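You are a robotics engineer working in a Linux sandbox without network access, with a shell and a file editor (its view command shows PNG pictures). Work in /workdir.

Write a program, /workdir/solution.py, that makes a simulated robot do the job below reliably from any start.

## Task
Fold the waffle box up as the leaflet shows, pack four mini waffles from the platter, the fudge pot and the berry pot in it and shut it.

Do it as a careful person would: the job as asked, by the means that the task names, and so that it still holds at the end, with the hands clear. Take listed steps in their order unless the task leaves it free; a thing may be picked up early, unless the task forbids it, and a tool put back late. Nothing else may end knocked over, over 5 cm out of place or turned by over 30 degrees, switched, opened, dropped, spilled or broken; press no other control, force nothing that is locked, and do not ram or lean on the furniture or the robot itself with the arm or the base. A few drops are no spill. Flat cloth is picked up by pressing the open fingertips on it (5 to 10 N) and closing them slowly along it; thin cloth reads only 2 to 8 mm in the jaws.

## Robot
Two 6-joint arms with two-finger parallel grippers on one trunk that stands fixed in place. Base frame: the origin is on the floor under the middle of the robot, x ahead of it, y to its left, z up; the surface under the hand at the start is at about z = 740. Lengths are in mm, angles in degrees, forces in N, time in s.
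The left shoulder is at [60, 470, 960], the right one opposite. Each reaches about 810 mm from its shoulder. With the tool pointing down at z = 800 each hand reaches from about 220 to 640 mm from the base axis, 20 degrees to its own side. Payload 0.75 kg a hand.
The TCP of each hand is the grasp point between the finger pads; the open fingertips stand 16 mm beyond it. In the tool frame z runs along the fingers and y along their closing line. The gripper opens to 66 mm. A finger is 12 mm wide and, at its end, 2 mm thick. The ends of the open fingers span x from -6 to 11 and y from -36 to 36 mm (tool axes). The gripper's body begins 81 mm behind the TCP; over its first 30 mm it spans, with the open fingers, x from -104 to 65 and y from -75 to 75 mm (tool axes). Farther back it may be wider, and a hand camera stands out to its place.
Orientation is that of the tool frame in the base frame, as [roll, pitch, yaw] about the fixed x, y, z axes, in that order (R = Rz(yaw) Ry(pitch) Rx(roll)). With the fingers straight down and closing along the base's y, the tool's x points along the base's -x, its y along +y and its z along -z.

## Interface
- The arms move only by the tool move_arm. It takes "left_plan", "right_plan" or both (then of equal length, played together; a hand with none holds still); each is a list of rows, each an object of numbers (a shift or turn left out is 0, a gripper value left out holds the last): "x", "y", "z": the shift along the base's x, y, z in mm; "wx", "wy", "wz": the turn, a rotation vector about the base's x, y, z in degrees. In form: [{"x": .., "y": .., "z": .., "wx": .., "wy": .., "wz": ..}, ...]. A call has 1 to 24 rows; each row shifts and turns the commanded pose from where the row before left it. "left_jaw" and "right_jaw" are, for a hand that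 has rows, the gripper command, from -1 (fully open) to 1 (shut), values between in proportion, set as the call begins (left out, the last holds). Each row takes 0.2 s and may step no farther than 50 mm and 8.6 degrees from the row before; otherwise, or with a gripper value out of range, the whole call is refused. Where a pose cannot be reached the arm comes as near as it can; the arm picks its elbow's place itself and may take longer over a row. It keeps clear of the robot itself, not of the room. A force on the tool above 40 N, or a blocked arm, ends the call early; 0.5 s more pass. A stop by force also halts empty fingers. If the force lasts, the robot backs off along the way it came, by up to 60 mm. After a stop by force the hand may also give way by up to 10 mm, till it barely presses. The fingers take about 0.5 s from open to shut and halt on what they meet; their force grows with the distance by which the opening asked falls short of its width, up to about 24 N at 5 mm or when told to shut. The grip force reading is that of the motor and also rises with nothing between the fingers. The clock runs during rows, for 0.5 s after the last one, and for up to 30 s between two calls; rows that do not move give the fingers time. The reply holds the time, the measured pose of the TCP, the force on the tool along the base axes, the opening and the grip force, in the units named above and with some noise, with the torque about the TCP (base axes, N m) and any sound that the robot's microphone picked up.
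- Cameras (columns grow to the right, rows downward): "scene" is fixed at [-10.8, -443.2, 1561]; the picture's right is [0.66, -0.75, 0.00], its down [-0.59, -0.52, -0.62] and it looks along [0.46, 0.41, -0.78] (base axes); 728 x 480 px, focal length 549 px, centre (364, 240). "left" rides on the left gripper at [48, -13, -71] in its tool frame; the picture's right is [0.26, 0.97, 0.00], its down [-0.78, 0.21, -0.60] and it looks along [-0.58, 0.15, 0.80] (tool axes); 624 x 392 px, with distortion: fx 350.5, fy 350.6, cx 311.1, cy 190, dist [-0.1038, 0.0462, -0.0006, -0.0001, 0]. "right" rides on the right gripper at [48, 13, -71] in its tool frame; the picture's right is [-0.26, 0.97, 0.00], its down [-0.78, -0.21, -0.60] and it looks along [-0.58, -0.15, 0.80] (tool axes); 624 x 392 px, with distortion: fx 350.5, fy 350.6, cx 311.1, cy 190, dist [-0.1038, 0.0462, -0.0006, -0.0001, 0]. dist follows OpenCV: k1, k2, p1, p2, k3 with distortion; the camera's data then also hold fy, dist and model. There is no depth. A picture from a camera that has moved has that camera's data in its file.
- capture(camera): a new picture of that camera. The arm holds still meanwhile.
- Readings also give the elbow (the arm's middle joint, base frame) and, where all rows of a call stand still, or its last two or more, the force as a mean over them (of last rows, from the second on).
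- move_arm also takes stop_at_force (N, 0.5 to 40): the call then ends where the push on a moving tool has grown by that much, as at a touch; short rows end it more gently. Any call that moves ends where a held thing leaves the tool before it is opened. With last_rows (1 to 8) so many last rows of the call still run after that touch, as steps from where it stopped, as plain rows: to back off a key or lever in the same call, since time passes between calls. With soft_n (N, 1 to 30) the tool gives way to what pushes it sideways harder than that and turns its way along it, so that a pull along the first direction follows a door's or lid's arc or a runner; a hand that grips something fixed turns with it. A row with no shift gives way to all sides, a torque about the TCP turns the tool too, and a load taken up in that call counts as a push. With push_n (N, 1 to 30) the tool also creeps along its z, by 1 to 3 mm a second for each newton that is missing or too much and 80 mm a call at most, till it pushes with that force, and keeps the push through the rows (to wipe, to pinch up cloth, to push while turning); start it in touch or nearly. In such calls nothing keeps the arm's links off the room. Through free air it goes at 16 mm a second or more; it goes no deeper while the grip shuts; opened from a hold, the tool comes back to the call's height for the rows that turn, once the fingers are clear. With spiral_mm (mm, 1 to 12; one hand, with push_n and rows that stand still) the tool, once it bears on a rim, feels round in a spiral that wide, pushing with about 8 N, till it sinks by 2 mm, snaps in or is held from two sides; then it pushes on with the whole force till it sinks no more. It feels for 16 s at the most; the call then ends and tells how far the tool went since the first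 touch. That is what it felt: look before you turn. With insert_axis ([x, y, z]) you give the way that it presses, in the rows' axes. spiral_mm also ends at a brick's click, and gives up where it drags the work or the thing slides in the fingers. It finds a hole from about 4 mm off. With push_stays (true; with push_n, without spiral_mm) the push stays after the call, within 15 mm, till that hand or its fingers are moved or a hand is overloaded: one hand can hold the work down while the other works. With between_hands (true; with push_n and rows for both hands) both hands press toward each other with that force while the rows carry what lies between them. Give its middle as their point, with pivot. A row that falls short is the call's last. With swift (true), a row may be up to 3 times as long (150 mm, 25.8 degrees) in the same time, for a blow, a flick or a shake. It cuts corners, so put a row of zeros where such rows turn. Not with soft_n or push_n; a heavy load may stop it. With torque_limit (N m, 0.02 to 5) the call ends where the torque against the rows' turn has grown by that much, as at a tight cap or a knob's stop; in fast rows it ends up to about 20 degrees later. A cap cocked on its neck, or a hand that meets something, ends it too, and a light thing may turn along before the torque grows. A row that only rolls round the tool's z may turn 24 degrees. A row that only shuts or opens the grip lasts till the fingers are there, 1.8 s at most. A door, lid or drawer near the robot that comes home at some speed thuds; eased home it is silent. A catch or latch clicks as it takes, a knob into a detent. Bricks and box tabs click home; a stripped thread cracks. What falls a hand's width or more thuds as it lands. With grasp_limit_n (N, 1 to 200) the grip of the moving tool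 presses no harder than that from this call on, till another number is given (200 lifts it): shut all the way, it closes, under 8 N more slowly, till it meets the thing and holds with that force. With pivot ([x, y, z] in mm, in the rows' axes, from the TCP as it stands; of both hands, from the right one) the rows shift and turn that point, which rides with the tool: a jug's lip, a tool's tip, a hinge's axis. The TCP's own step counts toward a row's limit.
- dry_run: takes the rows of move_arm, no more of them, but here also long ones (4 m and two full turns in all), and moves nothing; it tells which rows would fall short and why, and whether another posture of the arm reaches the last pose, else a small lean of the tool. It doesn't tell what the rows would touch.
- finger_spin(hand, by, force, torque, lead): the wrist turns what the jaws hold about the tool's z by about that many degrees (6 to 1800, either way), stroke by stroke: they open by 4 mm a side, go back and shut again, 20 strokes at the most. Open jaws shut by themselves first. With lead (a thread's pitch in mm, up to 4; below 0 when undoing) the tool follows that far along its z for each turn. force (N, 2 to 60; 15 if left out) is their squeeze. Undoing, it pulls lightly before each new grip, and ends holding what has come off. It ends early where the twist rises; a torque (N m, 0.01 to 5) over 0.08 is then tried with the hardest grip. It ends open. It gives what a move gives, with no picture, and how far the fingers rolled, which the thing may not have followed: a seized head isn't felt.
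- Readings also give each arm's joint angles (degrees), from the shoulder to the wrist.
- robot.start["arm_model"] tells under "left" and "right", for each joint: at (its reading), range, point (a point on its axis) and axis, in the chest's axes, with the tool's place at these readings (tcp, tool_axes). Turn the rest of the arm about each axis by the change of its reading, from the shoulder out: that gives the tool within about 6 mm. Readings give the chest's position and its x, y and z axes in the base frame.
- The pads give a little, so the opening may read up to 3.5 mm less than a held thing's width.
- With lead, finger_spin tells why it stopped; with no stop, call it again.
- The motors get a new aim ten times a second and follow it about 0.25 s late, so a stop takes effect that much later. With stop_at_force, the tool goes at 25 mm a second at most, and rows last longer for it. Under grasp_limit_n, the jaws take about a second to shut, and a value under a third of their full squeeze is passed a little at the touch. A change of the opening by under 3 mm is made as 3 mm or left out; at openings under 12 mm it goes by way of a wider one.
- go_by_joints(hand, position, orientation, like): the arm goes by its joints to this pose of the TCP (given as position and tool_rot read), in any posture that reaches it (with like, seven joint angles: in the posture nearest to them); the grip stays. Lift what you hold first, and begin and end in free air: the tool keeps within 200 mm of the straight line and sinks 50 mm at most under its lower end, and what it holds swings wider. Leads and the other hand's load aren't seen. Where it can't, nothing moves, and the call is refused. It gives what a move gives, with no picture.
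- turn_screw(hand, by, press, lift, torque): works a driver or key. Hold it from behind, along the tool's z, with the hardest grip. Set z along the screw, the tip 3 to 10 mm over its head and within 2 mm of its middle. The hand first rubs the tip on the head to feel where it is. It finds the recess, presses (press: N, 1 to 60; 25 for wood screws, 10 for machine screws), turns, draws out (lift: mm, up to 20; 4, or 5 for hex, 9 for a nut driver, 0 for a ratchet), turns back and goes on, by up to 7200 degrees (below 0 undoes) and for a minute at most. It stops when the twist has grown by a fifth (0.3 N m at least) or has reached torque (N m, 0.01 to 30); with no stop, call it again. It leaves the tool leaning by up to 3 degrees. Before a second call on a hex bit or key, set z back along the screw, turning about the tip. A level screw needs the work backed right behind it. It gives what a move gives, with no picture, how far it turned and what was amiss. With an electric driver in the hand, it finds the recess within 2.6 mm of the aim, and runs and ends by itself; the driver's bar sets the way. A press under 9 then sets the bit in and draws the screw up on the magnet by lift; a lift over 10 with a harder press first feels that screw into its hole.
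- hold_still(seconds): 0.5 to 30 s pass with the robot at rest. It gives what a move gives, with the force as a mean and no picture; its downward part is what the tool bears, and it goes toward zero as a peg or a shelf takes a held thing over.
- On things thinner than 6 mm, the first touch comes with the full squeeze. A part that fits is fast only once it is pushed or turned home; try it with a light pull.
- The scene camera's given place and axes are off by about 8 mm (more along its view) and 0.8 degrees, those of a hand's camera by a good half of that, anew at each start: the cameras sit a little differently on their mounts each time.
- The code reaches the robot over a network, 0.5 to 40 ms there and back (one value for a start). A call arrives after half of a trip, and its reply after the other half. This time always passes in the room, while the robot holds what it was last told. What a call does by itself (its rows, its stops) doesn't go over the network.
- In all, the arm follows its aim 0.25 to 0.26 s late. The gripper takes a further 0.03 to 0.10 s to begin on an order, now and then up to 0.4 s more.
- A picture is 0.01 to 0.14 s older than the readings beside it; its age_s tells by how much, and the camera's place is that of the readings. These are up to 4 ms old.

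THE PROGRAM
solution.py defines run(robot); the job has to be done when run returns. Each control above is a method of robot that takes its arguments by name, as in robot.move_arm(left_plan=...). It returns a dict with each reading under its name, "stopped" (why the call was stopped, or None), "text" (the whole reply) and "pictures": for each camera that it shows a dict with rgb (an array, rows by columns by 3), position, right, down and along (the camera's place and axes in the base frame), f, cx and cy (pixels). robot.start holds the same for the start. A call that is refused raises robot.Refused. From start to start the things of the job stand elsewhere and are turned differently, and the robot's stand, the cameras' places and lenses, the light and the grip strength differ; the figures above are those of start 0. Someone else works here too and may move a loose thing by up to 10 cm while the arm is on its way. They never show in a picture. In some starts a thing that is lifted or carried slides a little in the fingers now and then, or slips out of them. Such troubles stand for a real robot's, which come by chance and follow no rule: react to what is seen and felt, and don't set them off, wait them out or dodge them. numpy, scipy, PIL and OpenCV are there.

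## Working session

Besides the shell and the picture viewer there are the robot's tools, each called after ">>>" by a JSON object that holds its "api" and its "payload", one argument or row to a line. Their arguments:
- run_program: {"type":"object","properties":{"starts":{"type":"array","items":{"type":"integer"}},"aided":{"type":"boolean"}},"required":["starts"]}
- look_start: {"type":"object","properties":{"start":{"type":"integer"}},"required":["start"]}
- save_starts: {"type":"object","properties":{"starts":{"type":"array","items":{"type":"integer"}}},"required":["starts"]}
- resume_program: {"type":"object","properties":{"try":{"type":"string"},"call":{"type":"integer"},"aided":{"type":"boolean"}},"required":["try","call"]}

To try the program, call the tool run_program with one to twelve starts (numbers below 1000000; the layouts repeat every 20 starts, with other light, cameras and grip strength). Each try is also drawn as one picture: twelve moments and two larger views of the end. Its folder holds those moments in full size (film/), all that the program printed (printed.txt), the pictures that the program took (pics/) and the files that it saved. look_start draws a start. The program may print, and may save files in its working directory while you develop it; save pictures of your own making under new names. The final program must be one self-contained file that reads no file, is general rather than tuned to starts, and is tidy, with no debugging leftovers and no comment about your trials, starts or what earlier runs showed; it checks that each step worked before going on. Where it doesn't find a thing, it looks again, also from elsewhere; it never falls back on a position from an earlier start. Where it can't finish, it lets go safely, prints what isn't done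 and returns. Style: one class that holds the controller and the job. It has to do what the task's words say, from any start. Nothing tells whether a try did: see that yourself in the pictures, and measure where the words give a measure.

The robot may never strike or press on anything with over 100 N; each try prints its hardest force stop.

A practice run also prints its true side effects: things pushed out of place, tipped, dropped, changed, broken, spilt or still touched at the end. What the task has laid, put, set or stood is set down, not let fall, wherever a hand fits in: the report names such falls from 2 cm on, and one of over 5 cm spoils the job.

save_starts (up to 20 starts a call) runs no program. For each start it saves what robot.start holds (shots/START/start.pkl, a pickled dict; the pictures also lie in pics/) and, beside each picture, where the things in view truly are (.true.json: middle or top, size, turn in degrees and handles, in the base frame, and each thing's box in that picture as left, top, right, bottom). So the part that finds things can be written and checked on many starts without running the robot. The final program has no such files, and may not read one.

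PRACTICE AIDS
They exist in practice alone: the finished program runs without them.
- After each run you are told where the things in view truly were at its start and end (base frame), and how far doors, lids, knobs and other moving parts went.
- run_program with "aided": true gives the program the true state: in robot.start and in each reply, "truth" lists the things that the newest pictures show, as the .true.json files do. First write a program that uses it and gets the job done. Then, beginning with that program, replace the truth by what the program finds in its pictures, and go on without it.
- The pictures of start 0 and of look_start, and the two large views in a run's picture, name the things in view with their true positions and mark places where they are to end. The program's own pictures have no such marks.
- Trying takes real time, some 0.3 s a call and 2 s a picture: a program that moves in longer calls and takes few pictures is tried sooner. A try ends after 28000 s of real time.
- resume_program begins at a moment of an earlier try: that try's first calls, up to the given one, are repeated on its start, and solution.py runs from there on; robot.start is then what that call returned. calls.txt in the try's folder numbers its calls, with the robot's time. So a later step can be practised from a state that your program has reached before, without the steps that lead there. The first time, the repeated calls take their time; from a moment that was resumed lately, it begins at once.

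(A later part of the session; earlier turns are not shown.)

```bash
cd /workdir && cat src/a_base.py src/b_box.py
```

```text
"""Fold the waffle box, pack four waffles and two pots in it, and shut it.

Lengths are in mm, angles in degrees, forces in N. Places are given in the box's frame unless
said otherwise: its origin lies on the table under the middle of the box's floor, y runs toward
the lid and x away from the robot. A pose is (place, axes, tip): the point `tip` of the tool is
at `place` and the tool's axes are the columns of `axes`.
"""
import re
from types import SimpleNamespace

import cv2
import numpy as np
from scipy.spatial.transform import Rotation

LEFT, RIGHT, SCENE = "left", "right", "scene"
HANDS = (LEFT, RIGHT)
TABLE = 740.0        # height of the table top
TABLE_EDGE = 290.0   # from this x on there is table under the work
X, Y, Z = np.eye(3)


# ------------------------------------------------------------------------------ geometry

def vec(*values):
    return np.array(values, float)


def unit(v):
    return v / np.linalg.norm(v, axis=-1, keepdims=True)


def cos(angle):
    return np.cos(np.radians(angle))


def sin(angle):
    return np.sin(np.radians(angle))


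def atan(rise, run):
    return np.degrees(np.arctan2(rise, run))


def wrap(angle, period=360):
    return (angle + period / 2) % period - period / 2


def turn(rotation_vector):
    return cv2.Rodrigues(np.radians(rotation_vector))[0]


def turn_between(start, end):
    return Rotation.from_matrix(end @ start.T).as_rotvec(degrees=True)


def steps(start, end, count):
    """Evenly spaced values after `start`, up to `end`."""
    return np.linspace(start, end, count + 1)[1:]


def tool_axes(along, closing):
    return np.column_stack([np.cross(closing, along), closing, along])


def leaning(azimuth, tilt, roll=0):
    """Axes of a tool that points down and, by `tilt`, toward `azimuth`."""
    return turn(azimuth * Z) @ turn(-tilt * Y) @ tool_axes(-Z, Y) @ turn(roll * Z)


def twist(axis, point):
    """Motion per degree about a line, as (turn, shift of the origin)."""
    return np.radians(np.r_[axis, np.cross(point, axis)])


# ----------------------------------------------------------------------------- arm model

JOINT_LOW = vec(-175, -104, 2, -175, -105, -175)
JOINT_HIGH = vec(175, 70, 178, 175, 126, 175)
UPPER_ARM, FOREARM, HAND_LENGTH = vec(60, 0, 300), 300.0, 199.7
SAG = vec(0, 0.132, 0.156, 1.1, 0.66, 2.0)        # lag per N m of the arm's own weight
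GIVE = vec(0.6, 0.22, 0.2, 1.1, 0.5, 2.5)         # lag per N m of a push at the fingers
PLAY = vec(0.16, 0.19, 0.21, 0.17, 0.2, 0.15)     # dead band of the friction
PLAY_PER_LOAD = vec(0, 0.072, 0.031, 0, 0.1, 0)
FINGER = [((-3.5, 10), (-1.5, 3), 17.5), ((-28, 26), (0, 33), -40)]  # x, y spans at two z
LEVER = np.radians([600, 600, 450, 100, 200, 20])  # fingertip travel per degree


def footing(hand, error):
    """The shoulder's place and the axes that the arm stands on, given its shift and tilt."""
    root = vec(60, 470 if hand == LEFT else -470, 960) + error[:3]
    return root, turn(vec(*error[3:5], 0))


def linkage(hand, joints, error=np.zeros(5)):
    """Joint axes, a point on each, and the tool's place and axes, in the base frame."""
    mirror = -1 if hand == LEFT else 1
    root, stand = footing(hand, error)
    base = stand @ turn(mirror * joints[0] * Z)
    fore = base @ turn((joints[1] + joints[2]) * Y)
    rolled = fore @ turn(mirror * joints[3] * Z)
    tool = rolled @ turn(joints[4] * Y) @ turn(mirror * joints[5] * Z)
    elbow = root + base @ turn(joints[1] * Y) @ UPPER_ARM
    wrist = elbow + FOREARM * fore[:, 2]
    return SimpleNamespace(
        axes=np.array([mirror * base[:, 2], base[:, 1], base[:, 1], mirror * fore[:, 2],
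                       rolled[:, 1], mirror * tool[:, 2]]),
        points=np.array([root, root, elbow, wrist, wrist, wrist]),
        tcp=wrist + HAND_LENGTH * tool[:, 2], tool=tool)


def joints_for(hand, tcp, tool, near=None, error=np.zeros(5)):
    """Joint angles for a pose of the TCP, in the posture nearest to `near`."""
    mirror = -1 if hand == LEFT else 1
    root, stand = footing(hand, error)
    wrist, tool = stand.T @ (tcp - HAND_LENGTH * tool[:, 2] - root), stand.T @ tool
    span, upper = np.linalg.norm(wrist), np.linalg.norm(UPPER_ARM)
    if span > upper + FOREARM - 0.5:
        raise RuntimeError(f"a pose is beyond the {hand} arm's reach")
    azimuth, slope = atan(wrist[1], wrist[0]), atan(np.hypot(*wrist[:2]), wrist[2])
    back, on = (np.degrees(np.arccos((a * a + span * span - b * b) / (2 * a * span)))
                for a, b in ((upper, FOREARM), (FOREARM, upper)))
    lift = slope - back - atan(UPPER_ARM[0], UPPER_ARM[2])
    rest = (turn(azimuth * Z) @ turn((slope + on) * Y)).T @ tool
    postures = [vec(mirror * azimuth, lift, slope + on - lift,
                    mirror * atan(k * rest[1, 2], k * rest[0, 2]),
                    k * np.degrees(np.arccos(np.clip(rest[2, 2], -1, 1))),
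                    mirror * atan(k * rest[2, 1], -k * rest[2, 0])) for k in (1, -1)]
    if near is None:
        return postures[0]
    return min((near + wrap(p - near) for p in postures), key=lambda p: np.abs(p - near).sum())


def joint_margin(joints):
    return min((joints - JOINT_LOW).min(), (JOINT_HIGH - joints).min())


def weight_torques(hand, joints):
    arm = linkage(hand, joints)
    upper, fore = np.diff(arm.points[1:4], axis=0)
    held = 0.82 * arm.tool @ vec(-12, 0, 80)
    moments = [0 * Z, 2.1 * upper + 1.28 * fore + held, 1.28 * fore + held, held, held, held]
    return (arm.axes * np.cross(moments, -9.81e-3 * Z)).sum(1)


def push_torques(hand, joints, force, tip):
    arm = linkage(hand, joints)
    return (arm.axes * np.cross(arm.tcp + arm.tool @ tip - arm.points, force)).sum(1) / 1000


# ------------------------------------------------------------------------- the box's card

HALF_CARD = 1.5
SIDE_HINGE, EAR_HINGE, END_HINGE, WING_HINGE = 91.7, 93.2, 96.7, 87.3
WALL, WALL_TOP, INNER_WALL, LID = 51.0, 6.8, 48.2, 183.2
SIDES = {-1: "near", 1: "far"}
ENDS = {-1: "front", 1: "back"}


def card_panels():
    """Each panel's parent, hinge point, hinge axis and convex outlines on the flat blank."""
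    def strip(y0, half0, y1, half1, middle=0):
        return [(middle - half0, y0), (middle + half0, y0),
                (middle + half1, y1), (middle - half1, y1)]

    side = [(91.7, -93.2), (142.5, -93.2), (142.5, 93.2), (91.7, 93.2)]
    ear = [(95.4, 93.2), (140.6, 93.2), (140.6, 132.5), (130.3, 152.4), (95.4, 152.4)]
    wing = [(87.3, 154), (97.7, 157.8), (107.7, 165), (116.3, 175.4), (130, 201.7),
            (130, 307.2), (87.3, 323.7)]
    tabs = [strip(-202.6, 18, -205.6, 16, middle) for middle in (-50, 50)]
    panels = {
        "floor": (None, -END_HINGE * Y, X, [strip(-96.7, 91.7, 96.7, 91.7)]),
        "front wall": ("floor", -END_HINGE * Y, -X, [strip(-96.7, 93, -147.6, 93)]),
        "wall top": ("front wall", -147.6 * Y, -X, [strip(-147.6, 89, -154.4, 89)]),
        "inner wall": ("wall top", -154.4 * Y, -X, [strip(-154.4, 88.8, -202.6, 86)] + tabs),
        "back wall": ("floor", END_HINGE * Y, X, [strip(96.7, 91.5, 147.8, 91.5)]),
        "lid": ("back wall", 147.8 * Y, X, [strip(147.8, 87.3, 331, 87.3)]),
        "flap": ("lid", 331 * Y, X, [strip(331, 82.3, 374, 70.4)])}
    for sx, which in SIDES.items():
        panels[f"{which} side"] = ("floor", sx * SIDE_HINGE * X, -sx * Y, [side * vec(sx, 1)])
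        panels[f"{which} wing"] = ("lid", sx * WING_HINGE * X, -sx * Y, [wing * vec(sx, 1)])
        for sy, end in ENDS.items():
            panels[f"{which} {end} ear"] = (f"{which} side", sy * EAR_HINGE * Y, sy * X,
                                            [ear * vec(sx, sy)])
    return panels


def card_model():
    """The panels as convex plates (bounding planes) with points along their rims."""
    panels = card_panels()
    names = list(panels)
    carried = np.eye(len(names), dtype=bool)
    planes, plate_panel, rim = [], [], []
    for index, (parent, _, _, outlines) in enumerate(panels.values()):
        if parent:
            carried[index] |= carried[names.index(parent)]
        for outline in outlines:
            corners = np.c_[outline, np.zeros(len(outline))]
            faces = [(*Z, HALF_CARD), (*-Z, HALF_CARD)]
            for a, b in zip(corners, np.roll(corners, -1, 0)):
                out = unit(np.cross(b - a, Z))
                out *= np.sign(out @ (a - corners.mean(0)))
                faces.append((*out, out @ a))
                count = int(np.linalg.norm(b - a) / 5.5)
                rim += [(index, *(a + (b - a) * (k + 0.5) / count), *out) for k in range(count)]
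            planes.append(faces + faces[:9 - len(faces)][:1] * (9 - len(faces)))
            plate_panel.append(index)
    rim = np.array(rim)
    return SimpleNamespace(panels=panels, names=names, carried=carried, planes=np.array(planes),
                           plate_panel=plate_panel, rim_panel=rim[:, 0].astype(int),
                           rim=rim[:, 1:4], rim_out=rim[:, 4:])


CARD = card_model()

# The state that the pictures are fitted with: the box's x, y and yaw, its folds, and the errors
# of the scene camera (shift, turn) and of each arm (its footing's shift and tilt, its six
# joints, its camera's shift and turn).
BOX = slice(0, 3)
FOLDS = slice(3, 3 + len(CARD.names))
FOLD = {name: FOLDS.start + index for index, name in enumerate(CARD.names)}
ERRORS = {SCENE: slice(FOLDS.stop, FOLDS.stop + 6), LEFT: slice(FOLDS.stop + 6, FOLDS.stop + 23),
          RIGHT: slice(FOLDS.stop + 23, FOLDS.stop + 40)}
STATE_SIZE = FOLDS.stop + 40


def posed_card(state):
    """The card in the base frame, with the motion that each entry of the state gives it."""
    origin = vec(state[0], state[1], TABLE + HALF_CARD)
    frames = {None: (turn(state[2] * Z), origin)}
    twists = [np.r_[0 * X, X], np.r_[0 * Y, Y], twist(Z, origin)]
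    for name, (parent, point, axis, _) in CARD.panels.items():
        axes, shift = frames[parent]
        folded = axes @ turn(state[FOLD[name]] * axis)
        frames[name] = (folded, shift + (axes - folded) @ point)
        twists.append(twist(axes @ axis, shift + axes @ point))
    axes, shift = (np.array([frames[name][k] for name in CARD.names]) for k in (0, 1))
    normals = np.einsum("pij,pkj->pki", axes[CARD.plate_panel], CARD.planes[..., :3])
    own = axes[CARD.rim_panel]
    return SimpleNamespace(
        twists=np.array(twists), normals=normals,
        offsets=CARD.planes[..., 3] + np.einsum("pki,pi->pk", normals, shift[CARD.plate_panel]),
        rim=np.einsum("nij,nj->ni", own, CARD.rim) + shift[CARD.rim_panel],
        out=np.einsum("nij,nj->ni", own, CARD.rim_out), up=own[:, :, 2])


def hits_card(card, eye, points):
    """Which of the rays from `eye` through `points` meet the card."""
    room = (card.offsets - card.normals @ eye).T[:, :, None].astype(np.float32)
    speed = (card.normals.transpose(1, 0, 2) @ (points - eye).T + 1e-9).astype(np.float32)
    time = room / speed
    return (np.where(speed < 0, time, 0).max(0) < np.where(speed > 0, time, 1e9).min(0)).any(0)


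# ------------------------------------------------------------------------------- pictures

def project(camera, points):
    """Pixels of base-frame points; those out of view land outside the picture."""
    local = (points - camera.eye) @ camera.axes
    flat = local[..., :2] / np.maximum(local[..., 2:], 1e-3)
    radius = (flat ** 2).sum(-1, keepdims=True).clip(0, 2)
    k1, k2, p1, p2, k3 = camera.distortion
    gain = 1 + radius * (k1 + radius * (k2 + radius * k3)) + 2 * flat @ [[p2], [p1]]
    return (camera.centre + camera.focal * (flat * gain + radius * [p2, p1])).clip(-1e4, 1e4)


def sample(image, pixels):
    """The image's values at a grid of pixels; NaN outside it."""
    return cv2.remap(image, pixels.astype(np.float32), None, cv2.INTER_LINEAR,
                     borderValue=(np.nan,) * 4)


def table_grid(x_range, y_range, step, height=0):
    xs, ys = np.meshgrid(np.arange(*x_range, step), np.arange(*y_range, step), indexing="ij")
    return np.stack([xs, ys, np.full(xs.shape, TABLE + height)], -1).astype(float)


def tones(rgb):
    """Redness, blueness and brightness of each pixel, as logarithms."""
    red, green, blue = np.log(cv2.GaussianBlur(rgb.astype(np.float32), (0, 0), 0.7) + 3).T
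    return np.ascontiguousarray(np.stack([red - green, blue - green, (red + green) / 2]).T)


def hide_fingers(picture, gap):
    """Blank out the fingers in a hand camera's picture: they mirror the colours around them."""
    arm = linkage(picture.name, picture.joints)
    for side in (-1, 1):
        corners = [(x, side * (gap / 2 + y), z) for xs, ys, z in FINGER for x in xs for y in ys]
        pixels = project(picture, arm.tcp + corners @ arm.tool.T).astype(np.int32)
        cv2.fillConvexPoly(picture.tone, cv2.convexHull(pixels), (np.nan,) * 3)


def palette(camera, tone):
    """The green table's tone and how much warmer the card is, or None if too little shows."""
    seen = sample(tone, project(camera, table_grid((300, 700), (-520, 520), 4))).reshape(-1, 3)
    green = seen[(seen[:, 0] < -0.06) & (seen[:, 0] < seen[:, 1]) & (seen[:, 2] > 4.2)]
    if len(green) < 300:
        return None
    table = np.median(green, 0)
    warmth = (seen - table) @ (X - Y)
    card = warmth[(warmth > 0.3) & (warmth < 0.75)]
    return table, np.median(card) if len(card) > 300 else 0.44


def card_and_table(tone):
    """Warmth (0 on the table, 1 on the card), and which tones are card and which table."""
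    red, blue, bright = np.moveaxis(tone, -1, 0)
    warmth = red - blue
    return (warmth, (warmth > 0.62) & (warmth < 2.2) & (bright > -1.1),
            (warmth < 0.28) & (red < 0.24) & (bright > -0.75))


def outline_offsets(card, camera, reach):
    """Seek the card's outline against the table within `reach` of where the model has it."""
    view = camera.eye - card.rim
    face = np.where(((view * card.up).sum(1) > 0) != ((view * card.out).sum(1) > 0), 1, -1)
    up = card.up * face[:, None]
    points = card.rim + HALF_CARD * up
    across = unit(np.cross(view, np.cross(card.up, card.out)))
    across *= np.sign((across * (card.out + up)).sum(1))[:, None]
    pixel = np.linalg.norm(view, axis=1) / camera.focal[0]
    pixels = project(camera, points)
    index = np.flatnonzero((np.abs(pixels - camera.centre) < camera.centre + 10).all(1))
    for distance in (0.5, 4):
        beside = points[index] + distance * pixel[index, None] * across[index]
        index = index[~hits_card(card, camera.eye, beside)]
    if len(index) < 2:
        return None
    points, across, pixel, pixels = points[index], across[index], pixel[index], pixels[index]
    direction = project(camera, points + across * pixel[:, None]) - pixels
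    limit = np.clip(reach / pixel, 2, 60)
    margin, half = 3, int(limit.max()) + 4
    offsets = np.arange(-half, half + 1.0)
    lines = sample(camera.tone, pixels[:, None] + offsets[:, None] * direction[:, None])
    warmth, is_card, is_table = card_and_table(lines)
    at = np.arange(margin - 1, len(offsets) - margin)
    inside, outside = at - margin + 1, at + margin
    level = (warmth[:, inside] + warmth[:, outside]) / 2
    above, below = warmth[:, at] - level, warmth[:, at + 1] - level
    crossing = is_card[:, inside] & is_table[:, outside] & (above >= 0) & (below < 0)
    place = np.where(crossing, offsets[at] + above / np.where(crossing, above - below, 1), 1e3)
    offset = place[np.arange(len(index)), np.abs(place).argmin(1)]
    found = np.abs(offset) <= limit
    ray = points - camera.eye
    over_table = camera.eye[0] + ray[:, 0] * (TABLE - camera.eye[2]) / ray[:, 2] > TABLE_EDGE
    return SimpleNamespace(
        points=points, panel=CARD.rim_panel[index], offset=offset * pixel, found=found,
        noise=np.hypot(0.4 * pixel, 0.4), lever=np.c_[np.cross(points, across), across],
        wrong=~found & (is_table[:, half - margin] | is_card[:, half + margin] & over_table))


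def aimed(picture, state):
    """A picture's camera with its errors taken out, and the motion that each error gives it."""
    error = state[ERRORS[picture.name]]
    if picture.name == SCENE:
        carrier, twists, eye, axes = np.eye(3), [], picture.eye, picture.axes
    else:
        read = linkage(picture.name, picture.joints)
        arm = linkage(picture.name, picture.joints + error[5:11], error)
        carrier, twists = arm.tool, [np.r_[0 * axis, axis] for axis in (X, Y, Z)]
        twists += [twist(axis, arm.points[0]) for axis in (X, Y)]
        twists += map(twist, arm.axes, arm.points)
        eye = arm.tcp + carrier @ read.tool.T @ (picture.eye - read.tcp)
        axes = read.tool.T @ picture.axes
    eye = eye + carrier @ error[-6:-3]
    twists += [np.r_[0 * axis, axis] for axis in carrier.T]
    twists += [twist(axis, eye) for axis in carrier.T]
    return SimpleNamespace(**{**vars(picture), "eye": eye, "twists": np.array(twists),
                              "axes": carrier @ turn(error[-3:]) @ axes})


def fit_outline(pictures, start, expected, spread, reaches, ignored=()):
    """Fit the state to the card's outline; entries with no spread stay as they are."""
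    state, free = start.copy(), spread > 0
    trusted = ~CARD.carried[:, [CARD.names.index(name) for name in ignored]].any(1)
    for reach in reaches:
        card, rows, offsets, noise = posed_card(state), [np.zeros((0, STATE_SIZE))], [[]], [[]]
        for picture in pictures:
            camera = aimed(picture, state)
            edge = outline_offsets(card, camera, reach)
            if edge:
                used = edge.found & trusted[edge.panel]
                row = np.zeros((used.sum(), STATE_SIZE))
                row[:, :FOLDS.stop] = edge.lever[used] @ card.twists.T
                row[:, FOLDS] *= CARD.carried[edge.panel[used]]
                row[:, ERRORS[picture.name]] = -edge.lever[used] @ camera.twists.T
                rows.append(row)
                offsets.append(edge.offset[used])
                noise.append(np.hypot(edge.noise[used], reach / 5))
        rows, offsets, noise = np.vstack(rows)[:, free], np.hstack(offsets), np.hstack(noise)
        stiffness, change = spread[free] ** -2, np.zeros(free.sum())
        for _ in range(4):
            weighted = rows.T * (0.3 / (noise ** 2 + (offsets - rows @ change) ** 2))
            change = np.linalg.solve(weighted @ rows + np.diag(stiffness),
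                                     weighted @ offsets + stiffness * (expected - state)[free])
        state[free] += change
    return state


def agreement(pictures, state):
    """How many points of the model's outline the pictures confirm, and how many they deny."""
    card, confirmed, denied = posed_card(state), 0.0, 0.0
    for picture in pictures:
        edge = outline_offsets(card, aimed(picture, state), 3)
        if edge:
            close = np.exp(-(edge.offset / edge.noise) ** 2 / 12)[edge.found]
            confirmed += close.sum()
            denied += edge.wrong.sum() + 0.5 * (1 - close).sum()
    return confirmed, denied


def search_table(picture, state, yaws):
    """The state with the box shifted and turned to where the picture shows its shape."""
    camera, cell = aimed(picture, state), 5
    table = table_grid((-250, 1150), (-700, 850), cell)
    _, is_card, is_table = card_and_table(sample(camera.tone, project(camera, table)))
    seen = is_card.astype(np.float32) - is_table
    best, best_score = state, -np.inf
    for yaw in yaws:
        trial = state.copy()
        trial[2] = yaw
        around = table_grid(state[0] + vec(-420, 420), state[1] + vec(-420, 420), cell)
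        shape = hits_card(posed_card(trial), camera.eye, around.reshape(-1, 3))
        shape = shape.reshape(around.shape[:2]).astype(np.uint8)
        template = 2.0 * shape - cv2.dilate(shape, np.ones((9, 9)))
        scores = cv2.matchTemplate(seen, template.astype(np.float32), cv2.TM_CCORR)
        if scores.max() > best_score:
            corner = np.unravel_index(scores.argmax(), scores.shape)
            trial[:2] += (table[corner] - around[0, 0])[:2]
            best, best_score = trial, scores.max()
    return best
```

```bash
cd /workdir && cat src/d_poses.py src/e_ctl.py
```

```text
# ---------------------------------------------------------------------------------- poses

OPEN, SHUT = 66, 0
FULL_GRIP = 200
TIP = vec(1.5, 0, 16)             # the point between the ends of the fingers
BASE = vec(0, 0, 0)               # the base frame, raised to the table top, as x, y, yaw

# Where the box is put for each part of the work, so that the arms reach it: x, y, yaw.
FOR_SIDES, FOR_FRONT, FOR_BACK = vec(385, 75, 0), vec(358, 50, -8), vec(385, 50, -15)
FOR_FLAP, FOR_PACKING = vec(355, 55, 5), vec(365, -30, 5)

PARKED = {LEFT: (vec(330, 400, 230), leaning(-15, 0), TIP),
          RIGHT: (vec(330, -400, 230), leaning(15, 0), TIP)}

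# Views that calibrate a hand: y of the point looked at, azimuth, tilt, roll and distance.
VIEWS = {
    LEFT: [(120, 5, 45, -105, 320), (240, 50, 45, -150, 240), (240, -85, 15, -15, 280),
           (0, -10, 25, 90, 320), (0, -160, 30, -120, 280), (60, -70, 40, 150, 280),
           (240, 80, 10, 30, 280)],
    RIGHT: [(-120, 100, 20, -30, 320), (-120, 145, 35, 60, 320), (0, 40, 30, -90, 320),
            (-120, -20, 40, 165, 280), (-120, -65, 30, -165, 240), (60, 10, 40, -105, 320),
            (60, 100, 40, 105, 320)]}


def placed(pose, frame):
    """A pose given in a frame on the table, in the base frame."""
    place, axes, tip = pose
    heading = turn(frame[2] * Z)
    return vec(frame[0], frame[1], TABLE) + heading @ place, heading @ axes, tip


def backed(pose, distance):
    place, axes, tip = pose
    return place - distance * axes[:, 2], axes, tip


def view_pose(hand, target, axes, distance):
    """The pose from which the hand's camera has `target` in the middle of its picture."""
    mirror = -1 if hand == LEFT else 1
    return target, axes, vec(48, 13 * mirror, -71) + distance * vec(-0.58, -0.15 * mirror, 0.8)


def pinch_pose(hinge, out, inside, height, tilt, gap):
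    """The jaws astride a panel that lies toward `out`, the inner fingertip `inside` its hinge."""
    axes = turn(tilt * np.cross(out, Z)) @ tool_axes(-Z, np.abs(out))
    return hinge - inside * out + height * Z, axes, TIP - out.sum() * gap / 2 * Y


def wall_pose(hinge, out, angle, radius):
    """The jaws on both faces of a wall that stands at `angle`, `radius` from its hinge."""
    axis = np.cross(out, Z)
    return (hinge + HALF_CARD * Z + radius * turn(angle * axis) @ out,
            turn((angle - 90) * axis) @ tool_axes(-Z, np.abs(out)), TIP)


def ear_pose(sx, sy, angle, height):
    """The jaws, from above, on both faces of an ear that is folded by `angle`."""
    along = vec(-sx * sin(angle), sy * cos(angle), 0)
    facing = sx if sy > 0 else 1
    return (vec(sx * SIDE_HINGE, sy * EAR_HINGE, height) + 40 * along,
            tool_axes(-Z, np.cross(-Z, facing * along)), TIP)


def heading(angle):
    """A direction in the box's middle plane: 0 points toward the lid's end, 90 up."""
    return vec(0, cos(angle), sin(angle))


def profile_pose(place, slope, finger=0, lean=0):
    """The jaws in the box's middle plane, coming from `heading(slope)`.

    `finger` moves the point that is put at `place` along the closing line, toward the finger
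    that is nearer the lid when the hand points down."""
    closing = heading(slope - 90)
    return place, turn(-lean * closing) @ tool_axes(-heading(slope), closing), TIP + finger * Y


def tray_pose(height, tilt=0):
    """The jaws on the finished front wall, the tray tipped forward by `tilt`."""
    return profile_pose(vec(28, -98.2, 0) + turn(tilt * X) @ vec(0, 4.9, height), 90 + tilt)


def back_hinge(tilt=0):
    return -98.2 * Y + turn(tilt * X) @ vec(0, 194.9, HALF_CARD)


def flap_pose(rise, fold, tilt=0, slope=None):
    """The jaws on the flap, folded by `fold`, when back wall and lid rise at `rise`."""
    place = back_hinge(tilt) + (WALL + LID) * heading(rise) + 22 * heading(rise + fold)
    return profile_pose(place, rise + fold if slope is None else slope, lean=15)


def wing_pose(sx, rise, fold):
    """The jaws on a wing, folded by `fold`, coming from the flap's end of the lid."""
    along = heading(rise)
    out = sx * cos(fold) * X + sin(fold) * heading(rise + 90)
    place = back_hinge() + sx * WING_HINGE * X + 198 * along + 30 * out
    return place, tool_axes(-cos(25) * along - sin(25) * out, np.cross(out, along)), TIP


def on_front_flap(wall, top, distance):
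    """A point on the outer face of the inner wall, `distance` from the front wall's top."""
    return (vec(0, -END_HINGE, HALF_CARD) + WALL * heading(180 - wall)
            + distance * heading(180 - wall - top) + HALF_CARD * heading(270 - wall - top))


class WaffleBoxJob:
    """Drives the arms, follows the box by eye, and does the job step by step.

    Whatever goes wrong in a step is raised as RuntimeError; `attempt` then frees the hands,
    looks again and repeats the step from the state that the box is in.
    """

    def __init__(self, robot):
        self.robot, self.reply = robot, robot.start
        self.state = np.zeros(STATE_SIZE)
        self.folds = dict.fromkeys(CARD.names, 0.0)
        self.palettes, self.arms, self.sounds = {}, {}, []
        self.tray_frame = None

    # --------------------------------------------------------------------------- readings

    @property
    def box(self):
        return self.state[BOX].copy()

    def error(self, hand):
        return self.state[ERRORS[hand]]

    def gap(self, hand):
        return self.reply[f"{hand}_finger_gap"]

    def read_joints(self, hand):
        return np.delete(self.reply[f"{hand}_joint angles"], 2)

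    def read_pose(self, hand):
        tool = Rotation.from_euler("xyz", self.reply[f"{hand}_tool_rot"], degrees=True)
        return vec(*self.reply[f"{hand}_position"]), tool.as_matrix()

    def true_joints(self, hand):
        """The joints' true angles; the tool's pose is read more finely than they are."""
        coarse = self.read_joints(hand)
        fine = joints_for(hand, *self.read_pose(hand), coarse)
        return (fine if np.abs(fine - coarse).max() < 0.3 else coarse) + self.error(hand)[5:11]

    def aim(self, hand, tip=TIP):
        """The pose that the hand is aiming at, in the base frame."""
        arm = linkage(hand, self.arms[hand].aim, self.error(hand))
        return arm.tcp + arm.tool @ tip, arm.tool, tip

    def lag(self, hand):
        """From the fingertips to where they are meant to be, in the base frame."""
        arm = linkage(hand, self.true_joints(hand), self.error(hand))
        return self.aim(hand)[0] - arm.tcp - arm.tool @ TIP

    # ------------------------------------------------------------------------ arm control

    def order_for(self, hand):
        """The pose to command so that the soft, sticky joints come to rest at the aim."""
        arm = self.arms[hand]
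        weight = weight_torques(hand, arm.aim)
        ordered = linkage(hand, arm.strained - self.error(hand)[5:11] - SAG * weight + arm.bias
                          + arm.sense * (PLAY + PLAY_PER_LOAD * np.abs(weight)))
        return ordered.tcp, ordered.tool

    def restate(self, hand):
        """Give the present order as a pose: rows only tell changes, and a stop resets them."""
        arm = self.arms[hand]
        tcp, tool = arm.order
        try:
            self.reply = self.robot.go_by_joints(
                hand=hand, position=tcp.tolist(), like=np.insert(arm.aim, 2, 0).tolist(),
                orientation=Rotation.from_matrix(tool).as_euler("xyz", degrees=True).tolist())
        except self.robot.Refused:
            arm.order = self.read_pose(hand)

    def take_over(self, hand, joints):
        """Begin to control the arm afresh, at these joint angles."""
        self.arms[hand] = SimpleNamespace(aim=joints, strained=joints, sense=np.zeros(6),
                                          bias=np.zeros(6), push=np.zeros(3), tip=TIP)
        self.arms[hand].order = self.order_for(hand)
        self.restate(hand)

    def orders_along(self, hand, path, push):
        """The poses to command along a path of joint angles while the push changes to `push`."""
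        arm = self.arms[hand]
        orders = [arm.order]
        for joints, force in zip(path, steps(arm.push, push, len(path))):
            strained = joints + GIVE * push_torques(hand, joints, force, arm.tip)
            change = strained - arm.strained
            arm.sense = np.where(np.abs(change) > 0.01, np.sign(change), arm.sense)
            arm.bias = arm.bias * np.exp(-np.abs(change) / 3)
            arm.aim, arm.strained, arm.push = joints, strained, force
            (tcp, tool), (last_tcp, last_tool) = self.order_for(hand), arm.order
            shift, spin = tcp - last_tcp, turn_between(last_tool, tool)
            part = 1 / max(1, np.linalg.norm(shift) / 49, np.linalg.norm(spin) / 8.5)
            arm.order = last_tcp + part * shift, turn(part * spin) @ last_tool
            orders.append(arm.order)
        return orders

    def play(self, paths, gaps=None, pushes=None, grip=None):
        """Run equally long joint paths; `pushes` are forces that the hands are to end with."""
        for hand, path in paths.items():
            if min(map(joint_margin, path)) < 1:
                raise RuntimeError(f"a pose is beyond the {hand} arm's joints")
        options = {f"{hand}_jaw": float(np.clip(1 - gap / 33, -1, 1))
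                   for hand, gap in (gaps or {}).items() if gap is not None}
        if grip:
            options["grasp_limit_n"] = grip
        orders = {hand: self.orders_along(hand, path, (pushes or {}).get(hand, self.arms[hand].push))
                  for hand, path in paths.items()}
        done, count = 0, max(map(len, paths.values()))
        while done < count:
            for hand, poses in orders.items():
                part = poses[done:done + 25]
                options[f"{hand}_plan"] = [
                    dict(zip(("x", "y", "z", "wx", "wy", "wz"),
                             np.r_[b[0] - a[0], turn_between(a[1], b[1])].tolist()))
                    for a, b in zip(part, part[1:])]
            self.reply = self.robot.move_arm(**options)
            self.sounds += re.findall(r"\w+", self.reply.get("heard") or "")
            stop = self.reply["stopped"] or ""
            if "left the tool" in stop:
                row = re.search(r"row (\d+)", stop)
                done = min(count, done + (int(row.group(1)) if row else 24))
                for hand in orders:
                    self.arms[hand].order = orders[hand][done]
                for hand in HANDS:
                    self.restate(hand)
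                for hand in orders:
                    self.arms[hand].order = orders[hand][-1]
            elif stop or "out of reach" in self.reply["text"]:
                for hand, joints in [(hand, self.true_joints(hand)) for hand in HANDS]:
                    self.take_over(hand, joints)
                raise RuntimeError(stop or "a move fell short")
            else:
                done += 24

    def follow(self, ways, speed=25, spin=6, rows=1, **options):
        """Move the hands together, in straight lines, through poses in the base frame."""
        paths = {hand: [self.arms[hand].aim] for hand in ways}
        last = {hand: self.aim(hand) for hand in ways}
        for poses in zip(*ways.values()):
            legs, count = {}, rows
            for hand, (place, axes, tip) in zip(ways, poses):
                from_place, from_axes, from_tip = last[hand]
                start = from_place + from_axes @ (tip - from_tip)
                legs[hand] = start, place - start, from_axes, turn_between(from_axes, axes), tip
                travel = np.linalg.norm(place - axes @ tip - start + from_axes @ tip)
                count = max(count, travel / speed, np.linalg.norm(legs[hand][3]) / spin)
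                last[hand], self.arms[hand].tip = (place, axes, tip), tip
            for hand, (start, shift, from_axes, turning, tip) in legs.items():
                for part in steps(0, 1, int(np.ceil(count))):
                    tool = turn(part * turning) @ from_axes
                    paths[hand].append(joints_for(hand, start + part * shift - tool @ tip, tool,
                                                  paths[hand][-1], self.error(hand)))
        self.play({hand: path[1:] for hand, path in paths.items()}, **options)

    def move(self, hand, *poses, frame=None, gap=None, push=None, **options):
        """Move one hand through poses in the box's frame; with none, it stays where it is."""
        frame = self.box if frame is None else frame
        way = [placed(pose, frame) for pose in poses] or [self.aim(hand, self.arms[hand].tip)]
        pushes = {} if push is None else {hand: turn(frame[2] * Z) @ push}
        self.follow({hand: way}, gaps={hand: gap}, pushes=pushes, **options)

    def joints_at(self, hand, pose, frame=None):
        place, axes, tip = placed(pose, self.box if frame is None else frame)
        return joints_for(hand, place - axes @ tip, axes, None, self.error(hand))

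    def swing(self, hand, pose, frame=None, gap=None):
        """Go to a pose through free air, by the joints."""
        start, end = self.arms[hand].aim, self.joints_at(hand, pose, frame)
        fine = [linkage(hand, joints) for joints in np.linspace(start, end, 13)]
        count = 12 * max(max(np.linalg.norm(b.tcp - a.tcp) / 35,
                             np.linalg.norm(turn_between(a.tool, b.tool)) / 7.5)
                         for a, b in zip(fine, fine[1:]))
        self.arms[hand].tip = pose[2]
        self.play({hand: [*steps(start, end, int(count) + 1), end]}, {hand: gap}, {hand: 0 * Z})

    def settle(self, hand, tolerance=0.8, rounds=4):
        """Trim away what the friction leaves between the hand and its aim."""
        arm = self.arms[hand]
        for _ in range(rounds):
            if np.linalg.norm(self.lag(hand)) <= tolerance:
                break
            miss = arm.aim - self.true_joints(hand)
            matters, onward = np.abs(miss) * LEVER > 0.3, np.sign(miss) == arm.sense
            arm.bias = np.where(matters, np.where(onward, arm.bias + miss, arm.bias / 2), arm.bias)
            arm.sense = np.where(matters, np.sign(miss), arm.sense)
            self.play({hand: [arm.aim]})

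    def shift(self, hand, distance, **options):
        """Move the hand by a distance in the base frame."""
        place, axes, tip = self.aim(hand)
        self.follow({hand: [(place + distance, axes, tip)]}, **options)

    def wait(self, seconds):
        self.reply = self.robot.hold_still(seconds=seconds)

    def park(self, hand):
        self.swing(hand, PARKED[hand], BASE, OPEN)

    # ---------------------------------------------------------------------------- looking

    def picture(self, name):
        raw = self.robot.capture(camera=name)["pictures"][name]
        axes = Rotation.from_matrix(np.column_stack([raw["right"], raw["down"], raw["along"]]))
        picture = SimpleNamespace(
            name=name, eye=vec(*raw["position"]), axes=axes.as_matrix(), tone=tones(raw["rgb"]),
            focal=vec(raw["f"], raw.get("fy", raw["f"])), centre=vec(raw["cx"], raw["cy"]),
            distortion=raw.get("dist", np.zeros(5)))
        if name != SCENE:
            picture.joints = self.read_joints(name)
            hide_fingers(picture, self.gap(name))
        colours = palette(picture, picture.tone) or self.palettes.get(name)
        if colours is None:
            raise RuntimeError(f"the {name} camera does not see the table")
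        table, warmth = self.palettes[name] = colours
        picture.tone = ((picture.tone - table) / vec(warmth, warmth, 1)).astype(np.float32)
        return picture

    def fit_box(self, pictures, start, scans):
        """Fit the box near `start`; `scans` names the folds in doubt and their ranges."""
        spread = np.zeros(STATE_SIZE)
        spread[BOX], spread[FOLDS], spread[FOLD["floor"]] = (20, 20, 6), 1.5, 0
        state = fit_outline(pictures, start, start, spread, (20, 14, 9, 6, 4), scans)
        expected = start.copy()
        for name, (low, high) in scans.items():
            trials = np.tile(state, (int((high - low) / 3) + 1, 1))
            trials[:, FOLD[name]] = angles = np.linspace(low, high, len(trials))
            scores = [np.subtract(*agreement(pictures, trial)) for trial in trials]
            state = trials[np.argmax(scores - 0.05 * np.abs(angles - self.folds[name]))]
            expected[FOLD[name]], spread[FOLD[name]] = state[FOLD[name]], 6
        state = fit_outline(pictures, state, expected, spread, (5, 4, 3, 2))
        return state, *agreement(pictures, state)

    def look(self, *hands, scans=None):
        """Find the box anew with the scene camera and the cameras of these hands."""
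        pictures, scans = [self.picture(name) for name in (SCENE, *hands)], scans or {}
        start = self.state.copy()
        start[FOLDS] = list(self.folds.values())
        fit = self.fit_box(pictures, start, scans)
        if fit[1] < 60 or fit[2] > 0.15 * fit[1]:
            start = search_table(pictures[0], start, start[2] + np.arange(-40, 41, 5))
            fit = max(fit, self.fit_box(pictures, start, scans), key=lambda f: f[1] - f[2])
        state, confirmed, denied = fit
        if confirmed < 30 or denied > 0.4 * confirmed:
            raise RuntimeError("the box is not seen as it should be")
        self.state = state
        self.folds.update({name: state[FOLD[name]] for name in scans})

    def calibrate(self):
        """Find the flat blank, and from many views of it the errors of arms and cameras."""
        spread = np.zeros(STATE_SIZE)
        spread[BOX], spread[ERRORS[SCENE]] = (30, 30, 10), (8, 8, 12, 0.8, 0.8, 0.8)
        pictures = [self.picture(SCENE)]
        self.state[BOX] = 450, 50, 0
        start = search_table(pictures[0], self.state, np.arange(-90, 91, 5))
        self.state = fit_outline(pictures, start, start, spread, (15, 10, 6, 4))
        for hand in HANDS:
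            spread[ERRORS[hand]] = [3] * 3 + [0.6] * 2 + [1, 0.6, 0.6, 3, 0.7, 2.5] + [4] * 3 + [0.5] * 3
            for y, azimuth, tilt, roll, distance in VIEWS[hand]:
                pose = view_pose(hand, y * Y, leaning(azimuth - self.box[2], tilt, roll), distance)
                if self.reaches(hand, pose):
                    self.swing(hand, pose, gap=OPEN)
                    pictures.append(self.picture(hand))
            self.park(hand)
        expected = np.zeros(STATE_SIZE)
        expected[BOX] = self.box
        state = fit_outline(pictures, self.state, expected, spread, (40, 30, 22, 15, 10, 6, 4, 3, 2, 2))
        counts = [agreement([picture], state) for picture in pictures]
        if len(pictures) < 11 or any(denied > 5 + 0.2 * confirmed for confirmed, denied in counts):
            raise RuntimeError("the views of the blank do not agree")
        self.state = state

    def reaches(self, hand, *poses, frame=None, margin=3):
        try:
            return all(joint_margin(self.joints_at(hand, pose, frame)) > margin for pose in poses)
        except RuntimeError:
            return False

    def approach(self, hand, pose, gap, scans=None):
        """Hover at a pose and look; follow the box if it turns out to lie elsewhere."""
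        for _ in range(3):
            before = self.box
            self.swing(hand, pose, gap=gap)
            self.look(hand, scans=scans)
            if self.is_at(before, 20, 8):
                return
        raise RuntimeError("the box does not stay in its place")

    def is_at(self, frame, distance, angle):
        off = self.box - frame
        return np.hypot(*off[:2]) <= distance and abs(off[2]) <= angle
```

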